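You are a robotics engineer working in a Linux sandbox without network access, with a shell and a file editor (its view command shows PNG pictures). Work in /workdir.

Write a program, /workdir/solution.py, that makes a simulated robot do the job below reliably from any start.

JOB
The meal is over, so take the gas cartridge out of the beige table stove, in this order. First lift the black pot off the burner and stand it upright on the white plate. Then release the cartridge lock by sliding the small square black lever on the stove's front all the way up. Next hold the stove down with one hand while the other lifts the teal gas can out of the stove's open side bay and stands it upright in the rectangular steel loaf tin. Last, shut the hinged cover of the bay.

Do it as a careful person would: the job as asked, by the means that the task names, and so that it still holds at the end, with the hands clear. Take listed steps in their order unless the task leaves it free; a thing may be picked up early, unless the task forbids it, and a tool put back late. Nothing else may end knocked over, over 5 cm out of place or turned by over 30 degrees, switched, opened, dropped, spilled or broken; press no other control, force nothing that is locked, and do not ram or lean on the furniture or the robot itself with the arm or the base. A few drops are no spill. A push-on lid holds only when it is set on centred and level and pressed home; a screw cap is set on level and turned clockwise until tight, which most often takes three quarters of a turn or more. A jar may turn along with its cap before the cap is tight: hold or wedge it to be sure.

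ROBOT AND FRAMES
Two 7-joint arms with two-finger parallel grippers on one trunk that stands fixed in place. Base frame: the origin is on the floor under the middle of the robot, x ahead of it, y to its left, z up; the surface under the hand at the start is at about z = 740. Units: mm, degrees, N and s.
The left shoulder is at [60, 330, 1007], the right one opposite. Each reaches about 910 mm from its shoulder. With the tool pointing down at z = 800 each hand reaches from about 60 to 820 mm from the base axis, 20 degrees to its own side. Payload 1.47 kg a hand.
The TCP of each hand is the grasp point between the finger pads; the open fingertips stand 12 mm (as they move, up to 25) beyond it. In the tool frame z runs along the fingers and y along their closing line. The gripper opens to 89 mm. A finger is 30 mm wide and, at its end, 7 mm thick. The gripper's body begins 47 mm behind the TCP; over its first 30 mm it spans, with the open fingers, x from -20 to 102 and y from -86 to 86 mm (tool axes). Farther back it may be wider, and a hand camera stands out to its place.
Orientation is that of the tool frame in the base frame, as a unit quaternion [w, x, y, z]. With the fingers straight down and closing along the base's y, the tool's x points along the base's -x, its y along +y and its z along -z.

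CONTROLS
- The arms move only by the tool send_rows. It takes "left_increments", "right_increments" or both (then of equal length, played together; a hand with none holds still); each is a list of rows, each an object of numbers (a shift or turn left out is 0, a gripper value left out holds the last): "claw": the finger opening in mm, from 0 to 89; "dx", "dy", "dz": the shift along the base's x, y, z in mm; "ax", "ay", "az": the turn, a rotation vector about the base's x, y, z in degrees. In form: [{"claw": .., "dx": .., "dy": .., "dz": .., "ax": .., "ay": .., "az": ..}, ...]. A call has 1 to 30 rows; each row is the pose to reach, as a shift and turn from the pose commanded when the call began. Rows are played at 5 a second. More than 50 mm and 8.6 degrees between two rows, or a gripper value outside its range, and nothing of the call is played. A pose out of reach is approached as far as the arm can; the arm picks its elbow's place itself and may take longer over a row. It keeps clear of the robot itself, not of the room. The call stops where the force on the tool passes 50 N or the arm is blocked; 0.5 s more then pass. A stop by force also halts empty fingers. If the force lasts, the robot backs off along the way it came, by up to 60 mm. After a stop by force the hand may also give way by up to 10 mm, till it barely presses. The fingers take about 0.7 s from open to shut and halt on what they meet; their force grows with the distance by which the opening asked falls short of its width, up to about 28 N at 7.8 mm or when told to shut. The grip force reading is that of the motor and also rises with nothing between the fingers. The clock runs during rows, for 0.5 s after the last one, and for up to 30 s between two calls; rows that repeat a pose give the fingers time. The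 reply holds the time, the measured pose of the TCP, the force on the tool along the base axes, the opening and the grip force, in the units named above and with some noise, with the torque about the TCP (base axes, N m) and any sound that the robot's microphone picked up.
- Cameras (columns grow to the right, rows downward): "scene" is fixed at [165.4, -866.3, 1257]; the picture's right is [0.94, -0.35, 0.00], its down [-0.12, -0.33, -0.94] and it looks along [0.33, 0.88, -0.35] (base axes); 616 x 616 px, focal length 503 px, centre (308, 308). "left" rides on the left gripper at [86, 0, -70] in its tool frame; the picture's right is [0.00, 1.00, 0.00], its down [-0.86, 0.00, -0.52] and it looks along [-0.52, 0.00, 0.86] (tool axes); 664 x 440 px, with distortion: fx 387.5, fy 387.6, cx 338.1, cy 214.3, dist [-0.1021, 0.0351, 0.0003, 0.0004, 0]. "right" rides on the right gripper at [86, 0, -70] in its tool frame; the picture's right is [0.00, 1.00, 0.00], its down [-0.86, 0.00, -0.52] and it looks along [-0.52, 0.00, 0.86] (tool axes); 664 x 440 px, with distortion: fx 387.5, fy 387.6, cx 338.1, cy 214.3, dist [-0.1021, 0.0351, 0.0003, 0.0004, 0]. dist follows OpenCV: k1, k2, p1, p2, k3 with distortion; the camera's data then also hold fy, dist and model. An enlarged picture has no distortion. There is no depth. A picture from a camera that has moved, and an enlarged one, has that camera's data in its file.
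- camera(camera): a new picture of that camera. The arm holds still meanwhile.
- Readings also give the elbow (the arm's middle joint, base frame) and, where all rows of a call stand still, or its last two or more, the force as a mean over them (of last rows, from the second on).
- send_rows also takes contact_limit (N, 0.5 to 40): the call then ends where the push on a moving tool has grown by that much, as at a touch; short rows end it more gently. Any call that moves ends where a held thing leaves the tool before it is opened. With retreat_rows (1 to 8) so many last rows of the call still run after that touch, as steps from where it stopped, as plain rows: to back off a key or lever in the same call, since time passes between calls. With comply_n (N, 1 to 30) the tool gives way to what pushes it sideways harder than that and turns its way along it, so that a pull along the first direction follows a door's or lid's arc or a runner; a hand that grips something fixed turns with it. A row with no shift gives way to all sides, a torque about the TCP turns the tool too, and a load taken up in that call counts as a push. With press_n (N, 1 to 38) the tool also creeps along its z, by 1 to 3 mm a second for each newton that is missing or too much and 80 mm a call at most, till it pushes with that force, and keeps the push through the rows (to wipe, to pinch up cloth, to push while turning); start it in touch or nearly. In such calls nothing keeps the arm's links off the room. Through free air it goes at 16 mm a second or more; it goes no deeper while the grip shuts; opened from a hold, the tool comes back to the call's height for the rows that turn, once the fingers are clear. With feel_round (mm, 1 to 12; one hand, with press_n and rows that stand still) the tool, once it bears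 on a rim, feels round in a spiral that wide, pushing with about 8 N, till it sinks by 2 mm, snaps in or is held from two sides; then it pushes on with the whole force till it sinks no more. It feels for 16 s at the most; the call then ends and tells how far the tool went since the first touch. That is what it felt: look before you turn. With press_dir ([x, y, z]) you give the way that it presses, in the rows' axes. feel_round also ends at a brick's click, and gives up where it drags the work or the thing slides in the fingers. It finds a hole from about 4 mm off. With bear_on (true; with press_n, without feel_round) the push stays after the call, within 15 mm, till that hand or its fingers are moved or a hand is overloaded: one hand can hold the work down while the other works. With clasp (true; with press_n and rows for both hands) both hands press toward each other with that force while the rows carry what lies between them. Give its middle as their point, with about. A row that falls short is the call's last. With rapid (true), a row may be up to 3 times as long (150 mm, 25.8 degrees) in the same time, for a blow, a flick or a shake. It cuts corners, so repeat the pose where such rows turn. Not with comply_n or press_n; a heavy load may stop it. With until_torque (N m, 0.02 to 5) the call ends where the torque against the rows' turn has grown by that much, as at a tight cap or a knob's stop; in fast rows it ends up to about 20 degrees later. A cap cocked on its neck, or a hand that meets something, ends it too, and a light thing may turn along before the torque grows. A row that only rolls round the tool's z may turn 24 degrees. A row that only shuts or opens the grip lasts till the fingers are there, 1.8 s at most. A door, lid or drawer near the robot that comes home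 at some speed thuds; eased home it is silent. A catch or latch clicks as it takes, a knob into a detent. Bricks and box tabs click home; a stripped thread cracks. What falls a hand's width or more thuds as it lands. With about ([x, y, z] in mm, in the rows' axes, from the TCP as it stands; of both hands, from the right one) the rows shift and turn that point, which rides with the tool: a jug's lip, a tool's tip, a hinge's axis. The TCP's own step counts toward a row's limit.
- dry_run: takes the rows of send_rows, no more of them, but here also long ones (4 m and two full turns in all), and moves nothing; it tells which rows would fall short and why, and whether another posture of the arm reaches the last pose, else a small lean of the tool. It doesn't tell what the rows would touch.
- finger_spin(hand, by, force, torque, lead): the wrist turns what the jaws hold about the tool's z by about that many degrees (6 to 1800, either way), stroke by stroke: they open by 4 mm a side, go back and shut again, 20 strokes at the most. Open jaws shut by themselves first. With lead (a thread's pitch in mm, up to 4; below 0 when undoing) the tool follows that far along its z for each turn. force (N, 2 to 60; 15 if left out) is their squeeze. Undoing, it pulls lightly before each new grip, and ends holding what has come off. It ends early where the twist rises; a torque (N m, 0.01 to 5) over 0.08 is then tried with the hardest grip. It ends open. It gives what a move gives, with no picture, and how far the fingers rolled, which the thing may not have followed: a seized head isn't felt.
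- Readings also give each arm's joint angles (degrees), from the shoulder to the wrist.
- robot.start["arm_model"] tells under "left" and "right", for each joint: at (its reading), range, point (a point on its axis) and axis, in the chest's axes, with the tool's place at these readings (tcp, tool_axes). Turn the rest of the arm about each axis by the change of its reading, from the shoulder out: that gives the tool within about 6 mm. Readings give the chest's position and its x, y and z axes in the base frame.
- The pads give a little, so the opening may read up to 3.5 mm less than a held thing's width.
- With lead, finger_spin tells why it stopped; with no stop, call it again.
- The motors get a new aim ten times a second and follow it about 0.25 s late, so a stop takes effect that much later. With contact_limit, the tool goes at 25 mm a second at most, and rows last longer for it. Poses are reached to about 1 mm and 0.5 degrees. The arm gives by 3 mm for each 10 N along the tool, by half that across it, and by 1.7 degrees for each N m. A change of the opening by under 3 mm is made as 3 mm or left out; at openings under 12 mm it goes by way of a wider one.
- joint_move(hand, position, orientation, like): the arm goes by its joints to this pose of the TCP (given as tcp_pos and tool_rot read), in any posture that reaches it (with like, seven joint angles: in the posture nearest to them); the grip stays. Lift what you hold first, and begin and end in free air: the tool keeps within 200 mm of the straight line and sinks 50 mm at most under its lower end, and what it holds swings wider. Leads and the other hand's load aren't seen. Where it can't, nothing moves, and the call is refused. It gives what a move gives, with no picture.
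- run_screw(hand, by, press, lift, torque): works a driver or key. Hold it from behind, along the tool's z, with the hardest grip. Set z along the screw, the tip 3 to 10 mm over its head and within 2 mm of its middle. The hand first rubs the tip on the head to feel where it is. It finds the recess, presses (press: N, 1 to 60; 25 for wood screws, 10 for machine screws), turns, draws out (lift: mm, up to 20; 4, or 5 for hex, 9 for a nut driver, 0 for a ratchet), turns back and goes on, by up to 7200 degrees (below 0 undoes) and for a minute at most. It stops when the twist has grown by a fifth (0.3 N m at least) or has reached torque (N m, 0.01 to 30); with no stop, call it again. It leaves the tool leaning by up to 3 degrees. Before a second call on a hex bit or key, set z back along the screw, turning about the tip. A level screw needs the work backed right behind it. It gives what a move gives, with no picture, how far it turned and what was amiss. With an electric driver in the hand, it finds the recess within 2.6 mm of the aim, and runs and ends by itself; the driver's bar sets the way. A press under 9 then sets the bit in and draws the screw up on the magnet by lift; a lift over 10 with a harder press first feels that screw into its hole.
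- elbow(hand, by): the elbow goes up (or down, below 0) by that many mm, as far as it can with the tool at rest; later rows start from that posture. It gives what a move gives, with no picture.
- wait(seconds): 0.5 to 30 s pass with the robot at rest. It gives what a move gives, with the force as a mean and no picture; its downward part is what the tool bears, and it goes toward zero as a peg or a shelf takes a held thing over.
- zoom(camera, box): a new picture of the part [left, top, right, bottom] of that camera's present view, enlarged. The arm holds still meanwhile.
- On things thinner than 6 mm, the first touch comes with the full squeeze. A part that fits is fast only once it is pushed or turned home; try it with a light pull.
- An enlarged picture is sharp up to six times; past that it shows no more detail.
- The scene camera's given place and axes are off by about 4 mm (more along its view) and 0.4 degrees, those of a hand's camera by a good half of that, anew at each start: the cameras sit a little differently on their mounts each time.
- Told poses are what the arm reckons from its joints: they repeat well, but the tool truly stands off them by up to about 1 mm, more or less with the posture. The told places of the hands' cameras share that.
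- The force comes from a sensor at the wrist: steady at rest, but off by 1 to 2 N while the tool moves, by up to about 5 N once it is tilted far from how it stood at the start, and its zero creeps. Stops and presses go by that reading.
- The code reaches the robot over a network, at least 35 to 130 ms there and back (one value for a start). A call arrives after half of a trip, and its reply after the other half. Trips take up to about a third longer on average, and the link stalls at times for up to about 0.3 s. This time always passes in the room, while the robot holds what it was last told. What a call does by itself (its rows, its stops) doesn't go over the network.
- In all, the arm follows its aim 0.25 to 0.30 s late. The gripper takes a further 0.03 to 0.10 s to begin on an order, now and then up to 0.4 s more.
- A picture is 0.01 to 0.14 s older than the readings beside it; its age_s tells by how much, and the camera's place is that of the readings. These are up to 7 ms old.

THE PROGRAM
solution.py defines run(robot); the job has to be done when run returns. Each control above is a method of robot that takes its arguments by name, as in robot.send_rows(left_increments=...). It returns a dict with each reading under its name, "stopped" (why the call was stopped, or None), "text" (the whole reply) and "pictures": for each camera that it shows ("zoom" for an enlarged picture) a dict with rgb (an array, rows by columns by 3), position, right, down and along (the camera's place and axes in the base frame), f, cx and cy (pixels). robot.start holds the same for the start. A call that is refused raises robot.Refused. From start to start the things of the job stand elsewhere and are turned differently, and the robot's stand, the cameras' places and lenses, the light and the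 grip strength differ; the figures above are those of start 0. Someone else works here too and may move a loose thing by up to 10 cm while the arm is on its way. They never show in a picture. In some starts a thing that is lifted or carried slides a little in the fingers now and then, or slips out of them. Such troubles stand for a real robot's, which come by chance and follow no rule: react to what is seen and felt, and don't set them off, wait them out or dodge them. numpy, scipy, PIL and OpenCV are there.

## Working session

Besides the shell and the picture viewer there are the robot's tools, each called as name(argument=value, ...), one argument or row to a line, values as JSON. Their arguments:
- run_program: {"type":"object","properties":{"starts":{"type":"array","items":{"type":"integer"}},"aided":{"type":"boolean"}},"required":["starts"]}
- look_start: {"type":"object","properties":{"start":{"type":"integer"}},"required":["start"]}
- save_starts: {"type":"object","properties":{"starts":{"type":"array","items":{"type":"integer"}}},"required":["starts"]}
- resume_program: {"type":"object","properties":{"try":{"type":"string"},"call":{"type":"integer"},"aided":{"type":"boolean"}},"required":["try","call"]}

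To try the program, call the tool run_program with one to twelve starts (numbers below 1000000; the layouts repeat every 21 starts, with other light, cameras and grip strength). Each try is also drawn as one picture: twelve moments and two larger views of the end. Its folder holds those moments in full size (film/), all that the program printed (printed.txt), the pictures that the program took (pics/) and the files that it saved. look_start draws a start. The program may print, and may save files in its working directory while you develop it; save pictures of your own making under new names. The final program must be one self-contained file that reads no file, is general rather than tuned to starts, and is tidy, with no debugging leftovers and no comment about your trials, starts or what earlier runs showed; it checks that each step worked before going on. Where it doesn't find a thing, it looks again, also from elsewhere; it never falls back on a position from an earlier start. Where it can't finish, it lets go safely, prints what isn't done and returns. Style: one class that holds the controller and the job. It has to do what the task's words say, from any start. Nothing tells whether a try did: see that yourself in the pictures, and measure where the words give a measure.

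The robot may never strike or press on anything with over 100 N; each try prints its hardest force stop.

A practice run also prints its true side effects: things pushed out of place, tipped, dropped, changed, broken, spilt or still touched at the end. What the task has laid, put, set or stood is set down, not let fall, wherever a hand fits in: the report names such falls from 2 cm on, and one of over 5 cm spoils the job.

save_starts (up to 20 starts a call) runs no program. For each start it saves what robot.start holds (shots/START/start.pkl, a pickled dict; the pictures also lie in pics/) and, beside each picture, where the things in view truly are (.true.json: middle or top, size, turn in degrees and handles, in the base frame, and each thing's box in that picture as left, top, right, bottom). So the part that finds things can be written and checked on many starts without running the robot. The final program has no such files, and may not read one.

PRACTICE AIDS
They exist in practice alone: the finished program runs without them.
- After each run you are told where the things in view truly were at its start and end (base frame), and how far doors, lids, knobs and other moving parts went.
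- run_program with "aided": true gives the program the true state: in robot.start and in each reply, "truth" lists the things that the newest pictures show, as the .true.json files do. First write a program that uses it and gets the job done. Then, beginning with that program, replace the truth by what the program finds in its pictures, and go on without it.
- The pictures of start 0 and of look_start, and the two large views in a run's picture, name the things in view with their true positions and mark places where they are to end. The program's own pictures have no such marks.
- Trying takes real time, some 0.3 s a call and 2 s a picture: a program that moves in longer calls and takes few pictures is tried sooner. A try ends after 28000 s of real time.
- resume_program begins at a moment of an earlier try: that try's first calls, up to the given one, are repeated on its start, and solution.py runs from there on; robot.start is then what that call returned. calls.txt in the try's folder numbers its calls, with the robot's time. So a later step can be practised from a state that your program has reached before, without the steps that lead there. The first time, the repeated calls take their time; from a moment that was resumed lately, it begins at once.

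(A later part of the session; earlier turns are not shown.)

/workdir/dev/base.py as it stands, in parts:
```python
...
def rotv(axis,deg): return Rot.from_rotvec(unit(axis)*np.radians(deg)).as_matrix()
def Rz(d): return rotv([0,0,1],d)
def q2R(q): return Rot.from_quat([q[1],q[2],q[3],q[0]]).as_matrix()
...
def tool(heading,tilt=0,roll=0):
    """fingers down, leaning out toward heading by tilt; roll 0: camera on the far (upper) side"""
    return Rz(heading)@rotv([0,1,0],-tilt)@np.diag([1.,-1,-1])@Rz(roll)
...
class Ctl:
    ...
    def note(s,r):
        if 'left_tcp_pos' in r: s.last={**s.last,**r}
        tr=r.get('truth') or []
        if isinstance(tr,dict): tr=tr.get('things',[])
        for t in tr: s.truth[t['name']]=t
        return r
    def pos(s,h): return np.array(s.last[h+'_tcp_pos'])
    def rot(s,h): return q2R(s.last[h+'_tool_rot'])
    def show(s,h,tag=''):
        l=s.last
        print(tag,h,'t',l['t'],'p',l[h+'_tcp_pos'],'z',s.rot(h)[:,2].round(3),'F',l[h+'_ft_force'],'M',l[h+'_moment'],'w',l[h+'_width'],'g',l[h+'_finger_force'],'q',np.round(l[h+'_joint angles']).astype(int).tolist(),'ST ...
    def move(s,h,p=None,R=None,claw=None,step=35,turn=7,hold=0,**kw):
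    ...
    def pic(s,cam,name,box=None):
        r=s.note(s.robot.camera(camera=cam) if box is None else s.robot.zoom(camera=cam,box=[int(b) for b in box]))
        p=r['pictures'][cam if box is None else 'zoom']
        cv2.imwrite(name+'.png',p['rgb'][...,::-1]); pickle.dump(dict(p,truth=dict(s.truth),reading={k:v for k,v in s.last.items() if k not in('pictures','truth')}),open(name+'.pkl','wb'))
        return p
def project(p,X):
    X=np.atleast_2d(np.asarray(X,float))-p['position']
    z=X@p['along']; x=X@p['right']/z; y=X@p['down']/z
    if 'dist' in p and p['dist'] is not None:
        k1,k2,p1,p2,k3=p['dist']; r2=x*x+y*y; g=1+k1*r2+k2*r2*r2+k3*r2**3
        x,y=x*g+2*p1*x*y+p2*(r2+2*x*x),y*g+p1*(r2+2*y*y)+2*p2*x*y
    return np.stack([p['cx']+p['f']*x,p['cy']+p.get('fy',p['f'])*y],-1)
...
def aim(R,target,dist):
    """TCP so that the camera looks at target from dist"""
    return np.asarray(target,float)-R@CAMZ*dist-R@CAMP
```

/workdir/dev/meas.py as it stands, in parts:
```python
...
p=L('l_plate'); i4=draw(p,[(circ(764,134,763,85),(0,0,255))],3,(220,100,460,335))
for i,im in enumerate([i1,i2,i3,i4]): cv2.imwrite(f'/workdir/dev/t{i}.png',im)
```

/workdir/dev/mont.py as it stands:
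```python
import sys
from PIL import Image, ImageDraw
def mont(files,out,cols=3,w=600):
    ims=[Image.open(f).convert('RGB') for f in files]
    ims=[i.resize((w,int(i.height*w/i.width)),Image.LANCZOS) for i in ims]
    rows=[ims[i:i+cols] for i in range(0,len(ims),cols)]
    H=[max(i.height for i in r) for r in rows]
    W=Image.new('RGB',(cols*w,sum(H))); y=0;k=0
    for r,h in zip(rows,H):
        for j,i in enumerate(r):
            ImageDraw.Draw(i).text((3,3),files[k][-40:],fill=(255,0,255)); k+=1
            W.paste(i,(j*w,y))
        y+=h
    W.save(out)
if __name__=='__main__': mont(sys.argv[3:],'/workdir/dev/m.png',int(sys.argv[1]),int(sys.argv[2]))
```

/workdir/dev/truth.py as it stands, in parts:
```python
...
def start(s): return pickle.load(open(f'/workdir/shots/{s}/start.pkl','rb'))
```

run_program(
  starts=[0],
  aided=true,
)

```text
start 0: the program ran to its end; ended at 21 s after 13 calls; force stops 0; side effects: none; picture: runs/006_start0/film.png
truly, at the start (base frame, mm): earthenware pot middle [450.0, 95.0, 887.0], turned 90.0 degrees; lunch plate middle [817.0, -47.0, 751.0], turned 83.0 degrees; gas can lock lever middle [308.0, 3.0, 774.0], slid to 25.0 (shut 0.0, open 25.0); table gas stove middle [450.0, 50.0, 794.0], turned -90.0 degrees; butane can middle [452.0, -66.0, 844.0], turned 90.0 degrees; steel loaf tin middle [768.0, -244.0, 770.0], turned 2.0 degrees; gas can cover middle [453.0, -128.0, 870.0], turned to 110.0 degrees (shut 0.0, open 110.0); gas can claw middle [394.0, -54.0, 818.0], slid to 50.0 (shut 0.0, open 50.0); table gas stove knob knob middle [309.0, -65.0, 783.0], turned to 0.0 degrees (shut 0.0, open 150.0); rice bowl middle [430.0, 300.0, 768.0], turned 90.0 degrees; chilli middle [459.0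, -360.0, 752.0], turned 102.0 degrees; chilli middle [490.0, -362.0, 752.0], turned 98.0 degrees; bamboo basket middle [505.0, -370.0, 758.0], turned 90.0 degrees
truly, at the end (base frame, mm): earthenware pot middle [450.0, 95.0, 887.0], turned 90.0 degrees; lunch plate middle [817.0, -47.0, 751.0], turned 83.0 degrees; gas can lock lever middle [308.0, 3.0, 774.0], slid to 25.0 (shut 0.0, open 25.0); table gas stove middle [450.0, 50.0, 794.0], turned -90.0 degrees; butane can middle [452.0, -66.0, 844.0], turned 90.0 degrees; steel loaf tin middle [768.0, -244.0, 770.0], turned 2.0 degrees; gas can cover middle [453.0, -128.0, 870.0], turned to 110.0 degrees (shut 0.0, open 110.0); gas can claw middle [394.0, -54.0, 818.0], slid to 50.0 (shut 0.0, open 50.0); chilli middle [550.0, -366.0, 752.0], turned 90.0 degrees; chilli middle [520.0, -364.0, 752.0], turned 94.0 degrees; bamboo basket middle [505.0, -370.0, 758.0], turned 90.0 degrees; chilli middle [490.0, -362.0, 752.0], turned 98.0 degrees; chilli middle [459.0, -360.0, 752.0], turned 102.0 degrees; box lid middle [900.0, -426.0, 835.0], turned 95.0 degrees; fresh kimchi tub middle [900.0, -430.0, 785.0], turned 95.0 degrees; table gas stove knob knob middle [309.0, -65.0, 783.0], turned to 0.0 degrees (shut 0.0, open 150.0)
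truly, parts that move: gas can lock lever slides from 0 (shut) to 25 (open) mm: 25 at the start, 25 to 25 on the way, 25 at the end; gas can cover turns from 0 (shut) to 110 (open) degrees: 110 at the start, 110 to 110 on the way, 110 at the end; gas can claw slides from 0 (shut) to 50 (open) mm: 50 at the start, 50 to 50 on the way, 50 at the end; table gas stove knob knob turns from 0 (shut) to 150 (open) degrees: 0 at the start, 0 to 0 on the way, 0 at the end
ik [ -3. -46.  -8. 144.  -1.  52. -10.] 0.0
jm left t 3.4 p [420.4, 400.0, 1100.0] z [ 0.499  0.    -0.867] F [0.2, 0.7, 1.6] M [-0.08, 0.16, -0.04] w 89.0 g 0.1 q [-3, -46, -8, 144, -1, 52, -10]  
ik [  32.   10.  -15.  113.  104.   12. -108.] 0.0
jm right t 6.5 p [680.6, -150.6, 1019.7] z [ 0.746  0.436 -0.504] F [1.0, 0.3, 0.7] M [-0.08, 0.16, 0.04] w 89.0 g 0.1 q [32, 11, -14, 113, 103, 12, -107]  
 left t 13.4 p [606.9, -73.2, 1261.7] z [ 0.369 -0.363 -0.856] F [0.4, -0.6, 1.3] M [0.13, 0.14, 0.01] w 89.0 g 0.1 q [34, 40, 1, 20, 4, 89, -9]  
 right t 21.4 p [679.6, -149.6, 959.7] z [ 0.711  0.703 -0.002] F [0.8, 0.3, 0.6] M [-0.05, 0.07, 0.11] w 64.0 g 0.1 q [12, 22, -8, 122, 134, 65, -63]
```

```bash
cd /workdir; cat > dev/meas2.py <<'E'
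import sys,glob; sys.path.insert(0,'/workdir/dev')
from base import *
D=sorted(glob.glob('/workdir/runs/*_start0'))[-1]+'/'
for i,n in enumerate(['front64','front84','front0','side']):
    p=pickle.load(open(D+n+'.pkl','rb')); r=p['reading']; P=np.array(r['right_tcp_pos']); R=q2R(r['right_tool_rot'])
    a,z=np.meshgrid(np.arange(-100,100,.25),np.arange(35,-125,-.25))
    X=P+(a[...,None]*R[:,0 if n=='side' else 1]+z[...,None]*R[:,2])
    uv=project(p,X.reshape(-1,3)).reshape(*a.shape,2).astype(np.float32)
    im=cv2.remap(p['rgb'][...,::-1].copy(),uv[...,0],uv[...,1],cv2.INTER_LINEAR)
    im=(255*(im/255.)**.7).astype(np.uint8)
    for k in range(-100,101,20):
        cv2.line(im,(400+4*k,0),(400+4*k,640),(0,200,0) if k else (0,0,255),1); cv2.putText(im,str(k),(402+4*k,12),0,.45,(0,255,255),1)
    for k in range(20,-125,-20):
        cv2.line(im,(0,140-4*k),(800,140-4*k),(0,200,0) if k else (0,0,255),1); cv2.putText(im,str(k),(2,138-4*k),0,.45,(0,255,255),1)
    cv2.imwrite(f'/workdir/dev/t{i}.png',im)
E
python3 dev/meas2.py; python3 dev/mont.py 2 700 dev/t[0-3].png
```

```text
(no output)
```

View /workdir/dev/m.png

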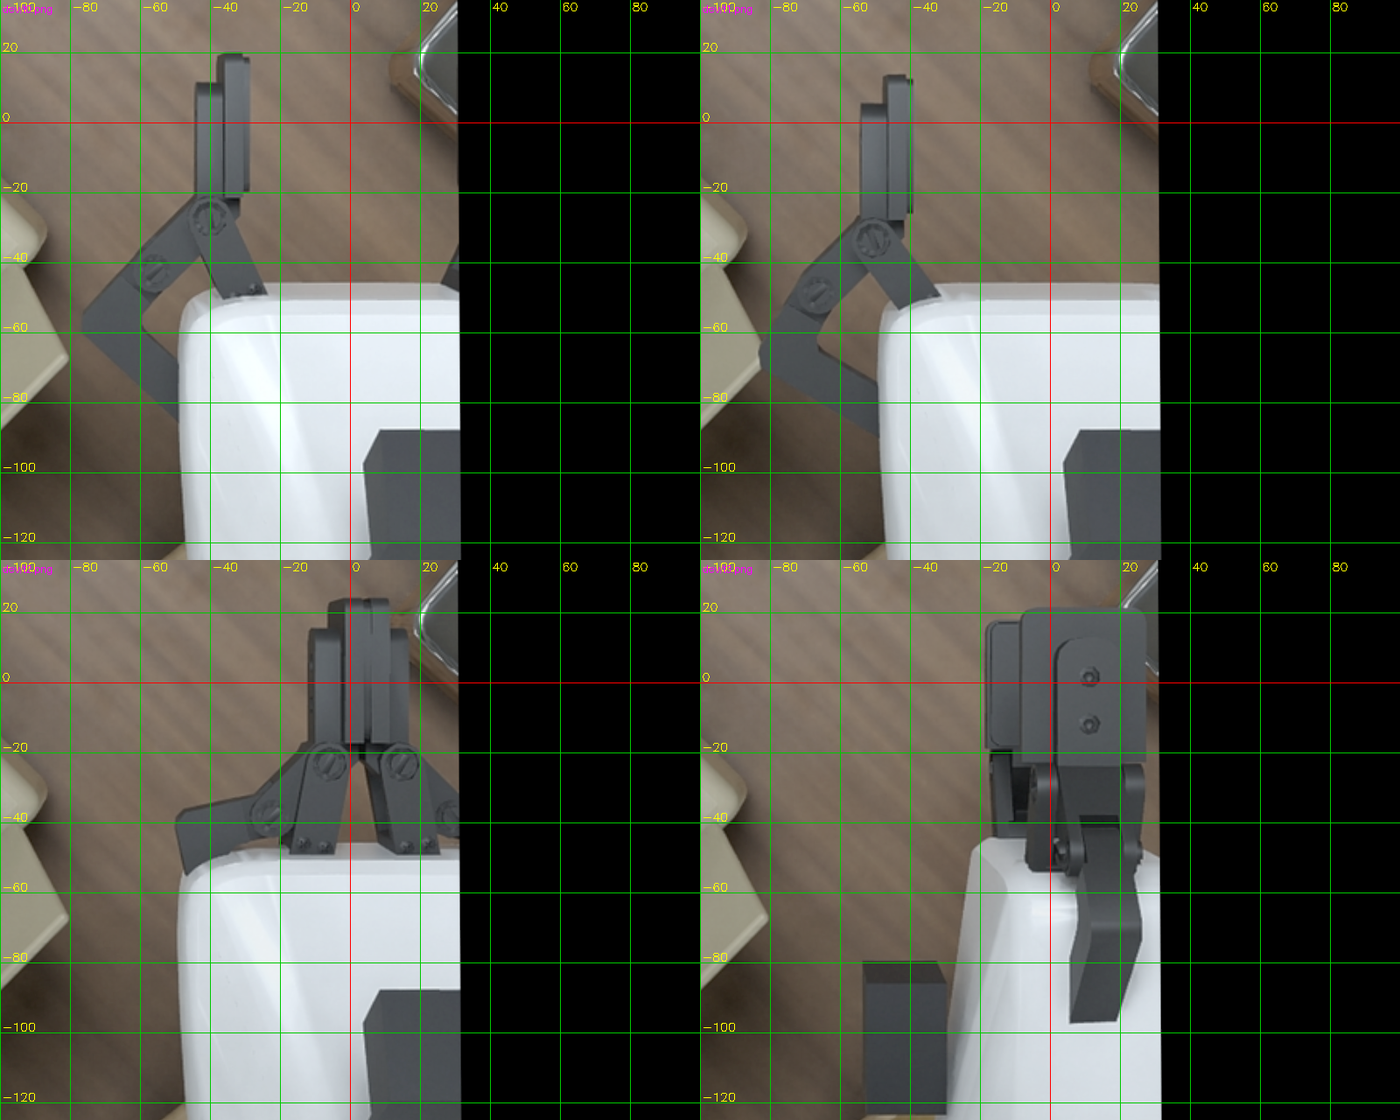

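```bash
cd /workdir; cat >> dev/base.py <<'E'
def both(c,goals,step=40,turn=8):
    D={}
    for h,(p,R) in goals.items():
        w=R if np.shape(R)==(3,) else Rot.from_matrix(R@c.rot(h).T).as_rotvec(degrees=True)
        D[h]=np.r_[np.asarray(p,float)-c.pos(h),w]
    n=int(max(max(np.ceil(np.linalg.norm(d[:3])/step),np.ceil(np.linalg.norm(d[3:])/turn),1) for d in D.values()))
    return c.note(c.robot.send_rows(**{h+'_increments':[dict(zip(('dx','dy','dz','ax','ay','az'),map(float,d*i/n))) for i in range(1,n+1)] for h,d in D.items()}))
E
cat > dev/e4.py <<'E'
def run(robot):
    import sys
    sys.stdout=open('log.txt','w',buffering=1)
    c=Ctl(robot); T=c.truth
    def tr(*names):
        for n in names: print('   TRUE',n,{k:v for k,v in T[n].items() if k in('centre','yaw','tilt','now')})
    sc=robot.start['pictures']['scene']
    def zoomat(name,X,r):
        u,v=project(sc,X)[0]; c.pic('scene',name,[u-r,v-r,u+r,v+r])
    C=lambda n: np.array(T[n]['centre'])
    def S(u,v,z): return Rz(Y())@[u,v,0]+np.r_[C('table gas stove')[:2],z]
    def Y():
        a=T['gas can cover']['axis']; return T['table gas stove']['yaw']+90
    def snd(): 
        for l in c.last['text'].split('\n'):
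            if not l.startswith(('left','right','chest','t:','stopped')): print('    TEXT',l[:200])
    def mv(h,*a,tag='',**k):
        r=c.move(h,*a,**k); c.show(h,tag); snd(); return r
    both(c,{'left':([400,220,1130],np.array([0,0,160.])),'right':([400,-220,1130],np.array([0,0,-160.]))}); c.show('left'); c.show('right')
    both(c,{'left':([400,150,1130],tool(0,31)),'right':([400,-150,1130],tool(0,31))}); c.show('left'); c.show('right')
    c.pic('left','s1l'); c.pic('right','s1r'); tr('lunch plate','steel loaf tin','earthenware pot','table gas stove')
    both(c,{'left':([720,150,1110],tool(0,36)),'right':([720,-170,1110],tool(0,36))}); c.show('left'); c.show('right')
    c.pic('left','s2l'); c.pic('right','s2r'); tr('lunch plate','steel loaf tin')
    pl=C('lunch plate'); 
    hd=50; Ro=tool(hd,62)
    h0=Y()-18; R=tool(h0,30); g=np.r_[C('earthenware pot')[:2],912]+Rz(h0)@[0,72,0]
    both(c,{'left':(aim(R,C('earthenware pot')+[0,0,39],220),R),'right':(aim(Ro,np.r_[pl[:2],800],400),Ro)}); c.show('left'); c.show('right')
    c.pic('left','pot'); c.pic('right','plate'); tr('earthenware pot','lunch plate')
    g=np.r_[C('earthenware pot')[:2],912]+Rz(h0)@[0,72,0]
    mv('left',g+[0,0,60],claw=45); mv('left',g+[0,0,40]); mv('left',g,contact_limit=8,tag='down')
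    mv('left',claw=0,hold=2,tag='grip'); c.pic('left','potgrip'); tr('earthenware pot')
    R=rotv(Rz(h0)@[1,0,0],-11)@R
    mv('left',g+[0,0,35],R,step=8,hold=2,tag='lift'); c.pic('left','potheld'); tr('earthenware pot','lunch plate')
    pl=C('lunch plate'); h1=np.degrees(np.arctan2(pl[1]-330,pl[0]-60))+22
    R1=Rz(h1-h0)@R; g1=np.r_[pl[:2],748+64]+Rz(h1)@[0,72,0]
    mv('left',np.r_[g1[:2],947],R1,step=25,tag='carry'); c.pic('right','hover0'); tr('earthenware pot','lunch plate')
    pl=C('lunch plate'); g1=np.r_[pl[:2],748+64]+Rz(h1)@[0,72,0]
    mv('left',g1+[0,0,45],step=25,tag='over'); c.pic('right','hover1'); tr('earthenware pot','lunch plate')
    g1[:2]=c.pos('left')[:2]+C('lunch plate')[:2]-C('earthenware pot')[:2]
    mv('left',g1+[0,0,35]); mv('left',g1+[0,0,-10],contact_limit=7,tag='set'); c.pic('right','set'); tr('earthenware pot','lunch plate')
    mv('left',claw=35,hold=1,tag='open'); mv('left',c.pos('left')+[-10,0,110]); c.pic('right','placed'); tr('earthenware pot','lunch plate')
    tin=C('steel loaf tin'); hd=np.degrees(np.arctan2(tin[1]+330,tin[0]-60)); Rt=tool(hd,42)
    Rh=tool(Y()-30,0)
    both(c,{'left':(S(-100,125,1000),Rh),'right':(aim(Rt,tin+[0,0,30],290),Rt)}); c.show('left'); c.show('right')
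    c.pic('right','tin'); c.pic('right','tinz',[338-150,214-150,338+150,214+150]); tr('steel loaf tin')
    Rl=tool(Y(),31)
    mv('right',S(-80,-70,1080),Rl); c.pic('right','stove'); tr('table gas stove','butane can')
    mv('right',S(-205,-47,925),Rl); c.pic('right','lever'); tr('table gas stove')
    mv('left',S(-105,122,860),Rh,claw=0); mv('left',S(-105,122,830),contact_limit=4,tag='touch')
    mv('left',press_n=18,press_dir=[0,0,-1],bear_on=True,hold=5,tag='press')
    mv('right',S(-172,-47,815),Rl,claw=44)
    mv('right',S(-160,-47,788),Rl,contact_limit=5,tag='at lever')
    mv('right',claw=0,hold=2,tag='grip')
    p0=c.pos('right')
    mv('right',p0+[0,0,12],contact_limit=25,tag='up12'); mv('right',p0+[0,0,21],contact_limit=25,tag='up21'); mv('right',p0+[0,0,32],contact_limit=8,step=2,tag='up32'); c.show('left')
    mv('right',claw=44,hold=1); mv('right',S(-205,-47,925),Rl); c.pic('right','lever2'); tr('gas can lock lever','table gas stove')
    hc=Y()-18; Rc=tool(hc,50); G=lambda: np.r_[C('butane can')[:2],903]-Rz(hc)@[8,0,0]
    mv('right',G()-Rc[:,2]*110,Rc,claw=84); c.pic('right','can0'); tr('butane can')
    mv('right',G()-Rc[:,2]*55,Rc); c.pic('right','can1')
    mv('right',G(),Rc,contact_limit=3,tag='at can'); c.pic('right','can2'); tr('butane can')
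    mv('right',claw=0,hold=2,tag='grip'); c.pic('right','can3'); tr('butane can')
    p0=c.pos('right')
    mv('right',p0+[0,0,8],step=4,tag='up8'); mv('right',p0+[0,0,130],step=20,hold=2,tag='out'); c.show('left'); c.pic('right','can4'); tr('butane can','steel loaf tin')
    tin=C('steel loaf tin'); hd=np.degrees(np.arctan2(tin[1]+330,tin[0]-60)); Rt=tool(hd,50)
    mv('right',np.r_[tin[:2],1033]-Rz(hd)@[190,0,0],Rt,step=25); c.pic('right','ahead'); tr('butane can','steel loaf tin')
    tin=C('steel loaf tin')
    mv('right',np.r_[tin[:2],1033]-Rz(hd)@[8,0,0],Rt,step=25); mv('right',np.r_[tin[:2],970]-Rz(hd)@[8,0,0],Rt,step=25); c.pic('right','can5'); zoomat('over',tin+[0,0,70],75); tr('butane can','steel loaf tin')
    p=c.pos('right'); p[:2]+=C('steel loaf tin')[:2]-C('butane can')[:2]
    mv('right',p,Rt); p[2]=880; mv('right',p,Rt,contact_limit=4,tag='set'); c.pic('right','can6'); tr('butane can','steel loaf tin')
    mv('right',claw=85,hold=1); mv('right',c.pos('right')-Rt[:,2]*120); c.pic('right','intin'); tr('butane can','steel loaf tin')
    Rv=tool(Y(),15)
    mv('right',S(-40,-215,1020),Rv,claw=0); c.pic('right','cover0')
    mv('right',S(-50,-225,905),Rv)
    for v,z in ((-175,905),(-140,900),(-118,885),(-105,865),(-105,840)):
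        mv('right',S(-50,v,z),Rv,contact_limit=8,tag='push')
    mv('right',S(-80,-70,1080),Rl,claw=89); c.pic('right','cover1'); tr('gas can cover')
    mv('left',c.pos('left')+[0,0,150])
E
cat dev/base.py dev/e4.py > solution.py
```

```text
(no output)
```

run_program(
  starts=[0,2,6,11,13,7],
  aided=true,
)

```text
start 0: the program ran to its end; ended at 104 s after 80 calls; force stops 0; side effects: gas can tipped; red chilli was pushed out of place; gas can was dropped, not set down; picture: runs/007_start0/film.png
truly, at the start (base frame, mm): earthenware pot middle [450.0, 95.0, 887.0], turned 90.0 degrees; lunch plate middle [817.0, -47.0, 751.0], turned 83.0 degrees; gas can lock lever middle [308.0, 3.0, 774.0], slid to 25.0 (shut 0.0, open 25.0); table gas stove middle [450.0, 50.0, 794.0], turned -90.0 degrees; butane can middle [452.0, -66.0, 844.0], turned 90.0 degrees; steel loaf tin middle [768.0, -244.0, 770.0], turned 2.0 degrees; gas can cover middle [453.0, -128.0, 870.0], turned to 110.0 degrees (shut 0.0, open 110.0); gas can claw middle [394.0, -54.0, 818.0], slid to 50.0 (shut 0.0, open 50.0); table gas stove knob knob middle [309.0, -65.0, 783.0], turned to 0.0 degrees (shut 0.0, open 150.0); rice bowl middle [430.0, 300.0, 768.0], turned 90.0 degrees; chilli middle [459.0, -360.0, 752.0], turned 102.0 degrees; chilli middle [490.0, -362.0, 752.0], turned 98.0 degrees; bamboo basket middle [505.0, -370.0, 758.0], turned 90.0 degrees
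truly, at the end (base frame, mm): earthenware pot middle [816.0, -48.0, 787.0], turned 104.0 degrees; lunch plate middle [817.0, -46.0, 751.0], turned 83.0 degrees; gas can lock lever middle [305.0, -9.0, 799.0], slid to 0.1 (shut 0.0, open 25.0); table gas stove middle [449.0, 28.0, 794.0], turned -94.0 degrees; butane can middle [544.0, -334.0, 795.0], turned 168.0 degrees; steel loaf tin middle [768.0, -244.0, 770.0], turned 2.0 degrees; gas can cover middle [444.0, -87.0, 824.0], turned to -0.0 degrees (shut 0.0, open 110.0); rice bowl middle [430.0, 300.0, 768.0], turned 90.0 degrees; table gas stove knob knob middle [300.0, -76.0, 783.0], turned to 0.0 degrees (shut 0.0, open 150.0); spoon middle [449.0, 400.0, 743.0], turned 8.0 degrees; chopstick middle [450.0, 440.0, 741.0], turned 8.0 degrees; chopstick middle [450.0, 456.0, 741.0], turned 8.0 degrees
truly, parts that move: gas can lock lever slides from 0 (shut) to 25 (open) mm: 25 at the start, 0 to 25 on the way, 0.1 at the end; gas can cover turns from 0 (shut) to 110 (open) degrees: 110 at the start, -0 to 110 on the way, -0 at the end; gas can claw slides from 0 (shut) to 50 (open) mm: 50 at the start, 0 to 50 on the way, 0 at the end; table gas stove knob knob turns from 0 (shut) to 150 (open) degrees: 0 at the start, 0 to 0 on the way, 0 at the end; gas regulator pin slides from 0 (shut) to 2 (open) mm: 0 at the start, 0 to 0 on the way, 0 at the end

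start 2: the program ran to its end; ended at 109 s after 80 calls; force stops 0; side effects: none; picture: runs/007_start2/film.png
truly, at the start (base frame, mm): earthenware pot middle [377.0, 62.0, 887.0], turned 98.0 degrees; lunch plate middle [865.0, 219.0, 751.0], turned 51.0 degrees; gas can lock lever middle [249.0, -49.0, 774.0], slid to 25.0 (shut 0.0, open 25.0); table gas stove middle [383.0, 17.0, 794.0], turned -82.0 degrees; butane can middle [400.0, -98.0, 844.0], turned 98.0 degrees; steel loaf tin middle [645.0, 48.0, 770.0], turned -93.0 degrees; gas can cover middle [409.0, -159.0, 870.0], turned to 110.0 degrees (shut 0.0, open 110.0); gas can claw middle [341.0, -93.0, 818.0], slid to 50.0 (shut 0.0, open 50.0); rice bowl middle [380.0, 350.0, 768.0], turned 90.0 degrees; table gas stove knob knob middle [258.0, -116.0, 783.0], turned to 0.0 degrees (shut 0.0, open 150.0); spoon middle [399.0, 450.0, 743.0], turned 8.0 degrees; chilli middle [409.0, -311.0, 752.0], turned 102.0 degrees; chilli middle [440.0, -313.0, 752.0], turned 98.0 degrees; bamboo basket middle [455.0, -320.0, 758.0], turned 90.0 degrees; chilli middle [470.0, -315.0, 752.0], turned 94.0 degrees; chopstick middle [400.0, 490.0, 741.0], turned 8.0 degrees
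truly, at the end (base frame, mm): earthenware pot middle [865.0, 218.0, 787.0], turned 122.0 degrees; lunch plate middle [865.0, 220.0, 751.0], turned 51.0 degrees; gas can lock lever middle [249.0, -49.0, 799.0], slid to 0.1 (shut 0.0, open 25.0); table gas stove middle [383.0, 17.0, 794.0], turned -82.0 degrees; butane can middle [645.0, 48.0, 837.0], turned 140.0 degrees; steel loaf tin middle [645.0, 48.0, 770.0], turned -93.0 degrees; gas can cover middle [401.0, -97.0, 824.0], turned to -0.0 degrees (shut 0.0, open 110.0); table gas stove knob knob middle [259.0, -116.0, 783.0], turned to 0.0 degrees (shut 0.0, open 150.0); rice bowl middle [380.0, 350.0, 768.0], turned 90.0 degrees; chilli middle [409.0, -311.0, 752.0], turned 102.0 degrees; chilli middle [440.0, -313.0, 752.0], turned 98.0 degrees; bamboo basket middle [455.0, -320.0, 758.0], turned 90.0 degrees; chilli middle [470.0, -315.0, 752.0], turned 94.0 degrees; spoon middle [399.0, 450.0, 743.0], turned 8.0 degrees
truly, parts that move: gas can lock lever slides from 0 (shut) to 25 (open) mm: 25 at the start, 0 to 25 on the way, 0.1 at the end; gas can cover turns from 0 (shut) to 110 (open) degrees: 110 at the start, -0 to 110 on the way, -0 at the end; gas can claw slides from 0 (shut) to 50 (open) mm: 50 at the start, 0 to 50 on the way, 0 at the end; table gas stove knob knob turns from 0 (shut) to 150 (open) degrees: 0 at the start, 0 to 0 on the way, 0 at the end; gas regulator pin slides from 0 (shut) to 2 (open) mm: 0 at the start, 0 to 0 on the way, 0 at the end

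start 6: the program crashed; ended at 80 s after 63 calls; force stops 0; side effects: gas can tipped; red chilli was pushed out of place; butane stove is still touched; gas can was dropped, not set down; picture: runs/007_start6/film.png
truly, at the start (base frame, mm): earthenware pot middle [400.0, 95.0, 887.0], turned 90.0 degrees; lunch plate middle [875.0, 164.0, 751.0], turned -8.0 degrees; gas can lock lever middle [258.0, 3.0, 774.0], slid to 25.0 (shut 0.0, open 25.0); table gas stove middle [400.0, 50.0, 794.0], turned -90.0 degrees; butane can middle [402.0, -66.0, 844.0], turned 90.0 degrees; steel loaf tin middle [762.0, -277.0, 770.0], turned 80.0 degrees; gas can cover middle [403.0, -128.0, 870.0], turned to 110.0 degrees (shut 0.0, open 110.0); gas can claw middle [344.0, -54.0, 818.0], slid to 50.0 (shut 0.0, open 50.0); gas regulator pin middle [296.0, -66.0, 784.0], slid to 0.0 (shut 0.0, open 2.0); table gas stove knob knob middle [259.0, -65.0, 783.0], turned to 0.0 degrees (shut 0.0, open 150.0); chilli middle [409.0, -360.0, 752.0], turned 102.0 degrees; rice bowl middle [380.0, 300.0, 768.0], turned 90.0 degrees; chilli middle [440.0, -362.0, 752.0], turned 98.0 degrees; bamboo basket middle [455.0, -370.0, 758.0], turned 90.0 degrees; chilli middle [470.0, -364.0, 752.0], turned 94.0 degrees; chilli middle [500.0, -366.0, 752.0], turned 90.0 degrees
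truly, at the end (base frame, mm): earthenware pot middle [876.0, 163.0, 787.0], turned 119.0 degrees; lunch plate middle [875.0, 165.0, 751.0], turned -8.0 degrees; gas can lock lever middle [255.0, -4.0, 799.0], slid to 0.0 (shut 0.0, open 25.0); table gas stove middle [399.0, 34.0, 794.0], turned -94.0 degrees; butane can middle [460.0, -337.0, 790.0], turned -146.0 degrees; steel loaf tin middle [762.0, -277.0, 770.0], turned 80.0 degrees; gas can cover middle [391.0, -143.0, 870.0], turned to 110.0 degrees (shut 0.0, open 110.0); rice bowl middle [380.0, 300.0, 768.0], turned 90.0 degrees; box lid middle [850.0, -426.0, 835.0], turned 95.0 degrees; table gas stove knob knob middle [251.0, -72.0, 783.0], turned to 0.0 degrees (shut 0.0, open 150.0); fresh kimchi tub middle [850.0, -430.0, 785.0], turned 95.0 degrees; spoon middle [399.0, 400.0, 743.0], turned 8.0 degrees; chopstick middle [400.0, 440.0, 741.0], turned 8.0 degrees; chopstick middle [400.0, 456.0, 741.0], turned 8.0 degrees; chilli middle [521.0, -348.0, 752.0], turned 101.0 degrees; chilli middle [500.0, -342.0, 752.0], turned 99.0 degrees
truly, parts that move: gas can lock lever slides from 0 (shut) to 25 (open) mm: 25 at the start, 0 to 25 on the way, 0 at the end; gas can cover turns from 0 (shut) to 110 (open) degrees: 110 at the start, 110 to 110 on the way, 110 at the end; gas can claw slides from 0 (shut) to 50 (open) mm: 50 at the start, 0 to 50 on the way, 0 at the end; gas regulator pin slides from 0 (shut) to 2 (open) mm: 0 at the start, 0 to 0 on the way, 0 at the end; table gas stove knob knob turns from 0 (shut) to 150 (open) degrees: 0 at the start, 0 to 0 on the way, 0 at the end
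Traceback (most recent call last):
  File "solution.py", line 167, in run
    mv('right',np.r_[tin[:2],1033]-Rz(hd)@[8,0,0],Rt,step=25); mv('right',np.r_[tin[:2],970]-Rz(hd)@[8,0,0],Rt,step=25); c.pic('right','can5'); zoomat('over',tin+[0,0,70],75); tr('butane can','steel loaf tin')
                                                                                                                                                ~~~~~~^^^^^^^^^^^^^^^^^^^^^^^^
  File "solution.py", line 109, in zoomat
    u,v=project(sc,X)[0]; c.pic('scene',name,[u-r,v-r,u+r,v+r])
                          ~~~~~^^^^^^^^^^^^^^^^^^^^^^^^^^^^^^^^
  File "solution.py", line 72, in pic
    r=s.note(s.robot.camera(camera=cam) if box is None else s.robot.zoom(camera=cam,box=[int(b) for b in box]))
                                                            ~~~~~~~~~~~~^^^^^^^^^^^^^^^^^^^^^^^^^^^^^^^^^^^^^^
Refused: 624 is not a number from 0 to 616

start 11: the program ran to its end; ended at 106 s after 80 calls; force stops 0; side effects: none; picture: runs/007_start11/film.png
truly, at the start (base frame, mm): earthenware pot middle [395.0, 61.0, 887.0], turned 87.0 degrees; lunch plate middle [857.0, 162.0, 751.0], turned -36.0 degrees; gas can lock lever middle [249.0, -24.0, 774.0], slid to 25.0 (shut 0.0, open 25.0); table gas stove middle [393.0, 16.0, 794.0], turned -93.0 degrees; butane can middle [389.0, -100.0, 844.0], turned 87.0 degrees; steel loaf tin middle [616.0, 53.0, 770.0], turned 30.0 degrees; gas can cover middle [387.0, -162.0, 870.0], turned to 110.0 degrees (shut 0.0, open 110.0); gas can claw middle [332.0, -85.0, 818.0], slid to 50.0 (shut 0.0, open 50.0); bamboo basket middle [455.0, -320.0, 758.0], turned 90.0 degrees; chilli middle [440.0, -312.0, 752.0], turned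 98.0 degrees; chilli middle [470.0, -314.0, 752.0], turned 94.0 degrees; chilli middle [409.0, -310.0, 752.0], turned 102.0 degrees; chilli middle [500.0, -316.0, 752.0], turned 90.0 degrees; gas regulator pin middle [283.0, -95.0, 784.0], slid to 0.0 (shut 0.0, open 2.0); table gas stove knob knob middle [247.0, -92.0, 783.0], turned to 0.0 degrees (shut 0.0, open 150.0); rice bowl middle [380.0, 350.0, 768.0], turned 90.0 degrees
truly, at the end (base frame, mm): earthenware pot middle [857.0, 161.0, 787.0], turned 119.0 degrees; lunch plate middle [857.0, 163.0, 751.0], turned -36.0 degrees; gas can lock lever middle [249.0, -24.0, 799.0], slid to 0.1 (shut 0.0, open 25.0); table gas stove middle [393.0, 16.0, 794.0], turned -93.0 degrees; butane can middle [616.0, 53.0, 836.0], turned 143.0 degrees; steel loaf tin middle [616.0, 53.0, 770.0], turned 30.0 degrees; gas can cover middle [390.0, -99.0, 824.0], turned to -0.0 degrees (shut 0.0, open 110.0); table gas stove knob knob middle [247.0, -92.0, 783.0], turned to 0.0 degrees (shut 0.0, open 150.0); rice bowl middle [380.0, 350.0, 768.0], turned 90.0 degrees; spoon middle [399.0, 450.0, 743.0], turned 8.0 degrees; chopstick middle [400.0, 490.0, 741.0], turned 8.0 degrees; chilli middle [409.0, -310.0, 752.0], turned 102.0 degrees; chopstick middle [400.0, 506.0, 741.0], turned 8.0 degrees; chilli middle [440.0, -312.0, 752.0], turned 98.0 degrees; bamboo basket middle [455.0, -320.0, 758.0], turned 90.0 degrees
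truly, parts that move: gas can lock lever slides from 0 (shut) to 25 (open) mm: 25 at the start, -0 to 25 on the way, 0.1 at the end; gas can cover turns from 0 (shut) to 110 (open) degrees: 110 at the start, -0 to 110 on the way, -0 at the end; gas can claw slides from 0 (shut) to 50 (open) mm: 50 at the start, -0 to 50 on the way, 0 at the end; gas regulator pin slides from 0 (shut) to 2 (open) mm: 0 at the start, 0 to 0 on the way, 0 at the end; table gas stove knob knob turns from 0 (shut) to 150 (open) degrees: 0 at the start, 0 to 0 on the way, 0 at the end

start 13: the program ran to its end; ended at 107 s after 80 calls; force stops 0; side effects: none; picture: runs/007_start13/film.png
truly, at the start (base frame, mm): earthenware pot middle [334.0, 73.0, 887.0], turned 94.0 degrees; lunch plate middle [606.0, 7.0, 751.0], turned -76.0 degrees; gas can lock lever middle [199.0, -28.0, 774.0], slid to 25.0 (shut 0.0, open 25.0); table gas stove middle [337.0, 28.0, 794.0], turned -86.0 degrees; butane can middle [346.0, -88.0, 844.0], turned 94.0 degrees; steel loaf tin middle [872.0, -16.0, 770.0], turned -175.0 degrees; gas can cover middle [351.0, -149.0, 870.0], turned to 110.0 degrees (shut 0.0, open 110.0); gas can claw middle [287.0, -79.0, 818.0], slid to 50.0 (shut 0.0, open 50.0); chilli middle [409.0, -310.0, 752.0], turned 102.0 degrees; chilli middle [440.0, -312.0, 752.0], turned 98.0 degrees; bamboo basket middle [455.0, -320.0, 758.0], turned 90.0 degrees; chilli middle [470.0, -314.0, 752.0], turned 94.0 degrees; chilli middle [500.0, -316.0, 752.0], turned 90.0 degrees; table gas stove knob knob middle [203.0, -95.0, 783.0], turned to 0.0 degrees (shut 0.0, open 150.0); rice bowl middle [380.0, 350.0, 768.0], turned 90.0 degrees
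truly, at the end (base frame, mm): earthenware pot middle [606.0, 6.0, 787.0], turned 100.0 degrees; lunch plate middle [606.0, 8.0, 751.0], turned -76.0 degrees; gas can lock lever middle [199.0, -28.0, 774.0], slid to 25.0 (shut 0.0, open 25.0); table gas stove middle [337.0, 28.0, 794.0], turned -86.0 degrees; butane can middle [872.0, -16.0, 836.0], turned 129.0 degrees; steel loaf tin middle [872.0, -16.0, 770.0], turned -175.0 degrees; gas can cover middle [347.0, -87.0, 824.0], turned to -0.0 degrees (shut 0.0, open 110.0); table gas stove knob knob middle [203.0, -95.0, 783.0], turned to 0.0 degrees (shut 0.0, open 150.0); rice bowl middle [380.0, 350.0, 768.0], turned 90.0 degrees
truly, parts that move: gas can lock lever slides from 0 (shut) to 25 (open) mm: 25 at the start, 25 to 25 on the way, 25 at the end; gas can cover turns from 0 (shut) to 110 (open) degrees: 110 at the start, -0 to 110 on the way, -0 at the end; gas can claw slides from 0 (shut) to 50 (open) mm: 50 at the start, 50 to 50 on the way, 50 at the end; table gas stove knob knob turns from 0 (shut) to 150 (open) degrees: 0 at the start, 0 to 0 on the way, 0 at the end; gas regulator pin slides from 0 (shut) to 2 (open) mm: 0 at the start, 0 to 0 on the way, -0 at the end

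start 7: the program ran to its end; ended at 66 s after 80 calls; force stops 0; side effects: stone pot was dragged, not carried; picture: runs/007_start7/film.png
truly, at the start (base frame, mm): earthenware pot middle [434.0, 10.0, 887.0], turned 94.0 degrees; lunch plate middle [728.0, 73.0, 751.0], turned 59.0 degrees; gas can lock lever middle [299.0, -92.0, 774.0], slid to 25.0 (shut 0.0, open 25.0); table gas stove middle [437.0, -35.0, 794.0], turned -86.0 degrees; butane can middle [447.0, -151.0, 844.0], turned 94.0 degrees; steel loaf tin middle [764.0, -236.0, 770.0], turned 61.0 degrees; gas can cover middle [453.0, -212.0, 870.0], turned to 110.0 degrees (shut 0.0, open 110.0); chilli middle [459.0, -410.0, 752.0], turned 102.0 degrees; chilli middle [490.0, -412.0, 752.0], turned 98.0 degrees; bamboo basket middle [505.0, -420.0, 758.0], turned 90.0 degrees; chilli middle [520.0, -414.0, 752.0], turned 94.0 degrees; chilli middle [550.0, -416.0, 752.0], turned 90.0 degrees; gas can claw middle [389.0, -142.0, 818.0], slid to 50.0 (shut 0.0, open 50.0); gas regulator pin middle [342.0, -159.0, 784.0], slid to 0.0 (shut 0.0, open 2.0); table gas stove knob knob middle [305.0, -160.0, 783.0], turned to 0.0 degrees (shut 0.0, open 150.0); rice bowl middle [430.0, 250.0, 768.0], turned 90.0 degrees
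truly, at the end (base frame, mm): earthenware pot middle [408.0, -33.0, 887.0], turned 127.0 degrees; lunch plate middle [728.0, 73.0, 751.0], turned 59.0 degrees; gas can lock lever middle [297.0, -101.0, 774.0], slid to 25.0 (shut 0.0, open 25.0); table gas stove middle [433.0, -39.0, 794.0], turned -84.0 degrees; butane can middle [447.0, -154.0, 844.0], turned 96.0 degrees; steel loaf tin middle [764.0, -236.0, 770.0], turned 61.0 degrees; gas can cover middle [454.0, -215.0, 870.0], turned to 110.0 degrees (shut 0.0, open 110.0); rice bowl middle [430.0, 250.0, 768.0], turned 90.0 degrees; table gas stove knob knob middle [305.0, -168.0, 783.0], turned to 0.0 degrees (shut 0.0, open 150.0); spoon middle [449.0, 350.0, 743.0], turned 8.0 degrees; chopstick middle [450.0, 390.0, 741.0], turned 8.0 degrees; chopstick middle [450.0, 406.0, 741.0], turned 8.0 degrees; chilli middle [459.0, -410.0, 752.0], turned 102.0 degrees; chilli middle [490.0, -412.0, 752.0], turned 98.0 degrees; bamboo basket middle [505.0, -420.0, 758.0], turned 90.0 degrees
truly, parts that move: gas can lock lever slides from 0 (shut) to 25 (open) mm: 25 at the start, 25 to 25 on the way, 25 at the end; gas can cover turns from 0 (shut) to 110 (open) degrees: 110 at the start, 110 to 110 on the way, 110 at the end; gas can claw slides from 0 (shut) to 50 (open) mm: 50 at the start, 50 to 50 on the way, 50 at the end; gas regulator pin slides from 0 (shut) to 2 (open) mm: 0 at the start, 0 to 0 on the way, 0 at the end; table gas stove knob knob turns from 0 (shut) to 150 (open) degrees: 0 at the start, 0 to 0 on the way, 0 at the end
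```

```bash
cd /workdir/runs; F() { sed -E 's/ z \[[^]]*\]//; s/; the commanded pose now.*//; s/the force on the tool changed by as much as was asked/touch/; s/, /,/g; s/\.0([],} ])/\1/g' | cut -c1-250; }; echo == 0; grep -n -A9 '^up32' 007_start0/log.txt | F; grep -A8 '^at can' 007_start0/log.txt | F; echo == 13; grep -B4 -A5 '^at lever' 007_start13/log.txt | F; echo == 7; sed -n '19,40p' 007_start7/log.txt | F
```

```text
== 0
55:up32 right t 56.6 p [290.2,2.6,813.4] F [0.8,-0.8,0.4] M [-0.02,0.18,-0.16] w 25 g 28 q [39,1,24,148,-63,31,118] STOP stopped in row 5 (right hand): touch
56- left t 56.6 p [345.6,171.8,844.4] F [-6.9,4.7,17.4] M [0.05,0.15,-0.03] w 0 g 21.8 q [37,-16,-8,156,-4,40,2] STOP stopped in row 5 (right hand): touch
57- right t 57.8 p [289.9,2.5,813.5] F [0.7,0,-0.1] M [0,0.07,-0.02] w 44.2 g 0 q [39,1,24,148,-63,31,118]  
58- right t 59.9 p [246.6,4,925.3] F [0.4,0.7,0.5] M [-0.07,0.07,-0.06] w 44.2 g 0 q [49,-21,24,149,-30,44,93]  
59-   TRUE gas can lock lever {'centre': [309,3,799],'now': 0}
60-   TRUE table gas stove {'centre': [450,50,794],'yaw': -90,'tilt': 0}
61- right t 62.1 p [362.8,-37.9,973.4] F [0.2,0.4,0.4] M [-0.02,0.05,-0.07] w 83.8 g 0 q [33,-15,31,141,-53,57,113]  
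62-   TRUE butane can {'centre': [452,-66,844],'yaw': 90,'tilt': 0}
63- right t 63.2 p [404.9,-50.5,938.1] F [0.3,0.3,0.6] M [-0.02,0.09,-0.07] w 83.8 g 0 q [28,-8,28,141,-62,52,118]  
64-at can right t 66 p [444.1,-64.3,902.9] F [0.7,0,0.6] M [0.02,0.12,-0.05] w 83.8 g 0.1 q [25,-1,26,140,-73,48,124]  
at can right t 66 p [444.1,-64.3,902.9] F [0.7,0,0.6] M [0.02,0.12,-0.05] w 83.8 g 0.1 q [25,-1,26,140,-73,48,124]  
   TRUE butane can {'centre': [452,-66,844],'yaw': 90,'tilt': 0}
grip right t 67.7 p [444.2,-63.4,903.6] F [1.3,0.8,2.7] M [0.03,0.08,-0.07] w 60.8 g 27.9 q [25,-1,26,140,-73,47,124]  
   TRUE butane can {'centre': [452,-66,845],'yaw': 90,'tilt': 0}
up8 right t 68.7 p [444.1,-64.5,910] F [0.6,-0.1,-3.4] M [0,0.05,-0.05] w 60.8 g 27.8 q [25,-2,26,140,-72,47,123]  
out right t 71.1 p [444.1,-62.5,1034.4] F [0.4,0.1,-3] M [0,0.07,-0.05] w 60.8 g 27.9 q [27,-16,23,134,-53,52,99]  
 left t 71.1 p [345.9,171.6,844.4] F [-5.6,4.8,17.3] M [-0.06,0.01,-0.03] w 0 g 20.3 q [37,-16,-8,156,-4,40,2]  
   TRUE butane can {'centre': [452,-65,976],'yaw': 90,'tilt': 0}
   TRUE steel loaf tin {'centre': [768,-244,770],'yaw': 2,'tilt': 0}
== 13
 left t 46.8 p [223.5,142.3,859] F [-0.2,0,0] M [0.01,-0.04,0] w 0 g 22.5 q [49,-38,0,168,0,49,23]  
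touch left t 48.4 p [223.5,142.7,844.4] F [0.1,0.4,0.5] M [-0.01,0.07,-0.01] w 0 g 23.2 q [48,-35,0,170,0,45,23] STOP stopped in row 1 (left hand): touch
press left t 50.2 p [223.6,142.6,844.3] F [-5.7,7.5,18.5] M [0.2,0.23,-0.04] w 0 g 21.7 q [48,-35,0,170,0,45,23]  
 right t 51.6 p [158.6,-34.1,948.5] F [0,-0.3,1] M [0.04,0.06,0.04] w 44 g 0 q [175,118,-122,149,65,102,20]  
at lever right t 52.5 p [159.9,-33.1,945] F [-0.4,0,1.2] M [-0.02,0.04,0] w 44 g 0 q [176,118,-121,150,66,102,20]  
grip right t 54.2 p [160.4,-33.4,945.3] F [-0.2,-0.1,0.7] M [0.02,0.02,0.01] w 0 g 20.7 q [175,118,-121,149,65,102,20]  
up12 right t 55.4 p [160.4,-33.4,956.9] F [-0.3,-0.2,0.6] M [0.02,0,0.01] w 0 g 21.1 q [175,115,-123,148,63,100,20]  
up21 right t 56.4 p [160.7,-33.5,966.7] F [-0.5,-0.4,0.5] M [0.04,-0.03,0.02] w 0 g 20.8 q [174,114,-124,148,62,100,19]  
up32 right t 58.2 p [160.3,-33.5,977.4] F [-0.5,-0.5,0.7] M [0.06,-0.02,0.03] w 0 g 20.5 q [173,112,-126,146,60,100,19]  
 left t 58.2 p [223.6,142.5,844.3] F [-5.7,7.3,18.4] M [0.22,0.23,-0.03] w 0 g 21.9 q [48,-35,0,170,0,45,23]  
== 7
down left t 8.6 p [451.5,79.8,952.8] F [-0.6,0.7,1.4] M [-0.01,0.07,-0.01] w 45.3 g 0.7 q [22,-5,10,127,4,51,-58] STOP stopped in row 1 (left hand): touch
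grip left t 10.2 p [451.4,79.8,952.7] F [0.1,0.3,0.2] M [-0.04,0.01,-0.02] w 0 g 22.4 q [22,-5,10,127,4,51,-58]  
   TRUE earthenware pot {'centre': [434,10,887],'yaw': 94,'tilt': 0}
lift left t 13.6 p [451.5,81.5,946.7] F [0,2.8,1] M [0.05,0.01,-0.05] w 0 g 23.3 q [13,-16,21,150,17,15,9]  
   TRUE earthenware pot {'centre': [433,-3,887],'yaw': 93,'tilt': 0}
   TRUE lunch plate {'centre': [728,73,751],'yaw': 59,'tilt': 0}
carry left t 16.8 p [726.7,143.5,947.5] F [0.1,0.6,0.2] M [-0.07,0.03,-0.06] w 0 g 22.6 q [6,26,11,100,-8,24,24]  
   TRUE earthenware pot {'centre': [433,-4,887],'yaw': 92,'tilt': 0}
   TRUE lunch plate {'centre': [728,73,751],'yaw': 59,'tilt': 0}
over left t 18.3 p [727,145.3,857.4] F [0.4,0.2,0.7] M [-0.02,0.08,-0.05] w 0 g 22.5 q [8,34,8,103,-11,12,26]  
   TRUE earthenware pot {'centre': [433,-4,887],'yaw': 92,'tilt': 0}
   TRUE lunch plate {'centre': [728,73,751],'yaw': 59,'tilt': 0}
 left t 20.4 p [890.9,188.4,850.1] F [0.5,0.3,0.1] M [-0.04,0.06,-0.07] w 0 g 22.3 q [6,79,11,23,-6,47,12]  
set left t 21.2 p [891.4,188.3,850.9] F [0.4,0.2,0.1] M [-0.03,0.05,-0.04] w 0 g 22.1 q [6,79,11,23,-6,47,12]  
   TRUE earthenware pot {'centre': [433,-4,887],'yaw': 92,'tilt': 0}
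   TRUE lunch plate {'centre': [728,73,751],'yaw': 59,'tilt': 0}
open left t 22.7 p [891.4,188.3,850.9] F [0.5,0.2,0.2] M [-0.03,0.06,-0.05] w 34.7 g 0 q [6,79,11,23,-6,47,12]  
 left t 24.2 p [879.2,189,960] F [0.2,0.1,0.4] M [0,0.05,-0.05] w 34.7 g 0.1 q [7,68,9,24,-4,56,13]  
   TRUE earthenware pot {'centre': [433,-4,887],'yaw': 92,'tilt': 0}
   TRUE lunch plate {'centre': [728,73,751],'yaw': 59,'tilt': 0}
 left t 25.2 p [844,181.7,963.1] F [0.5,0.1,0.2] M [-0.02,0.07,-0.04] w 34.7 g 0 q [6,50,8,55,-3,45,13]  
 right t 25.2 p [438.1,-317.2,1086.9] F [0.2,-0.1,-0.2] M [0.01,0.03,0.01] w 88.7 g 0 q [-139,-98,24,106,74,155,175]  
```

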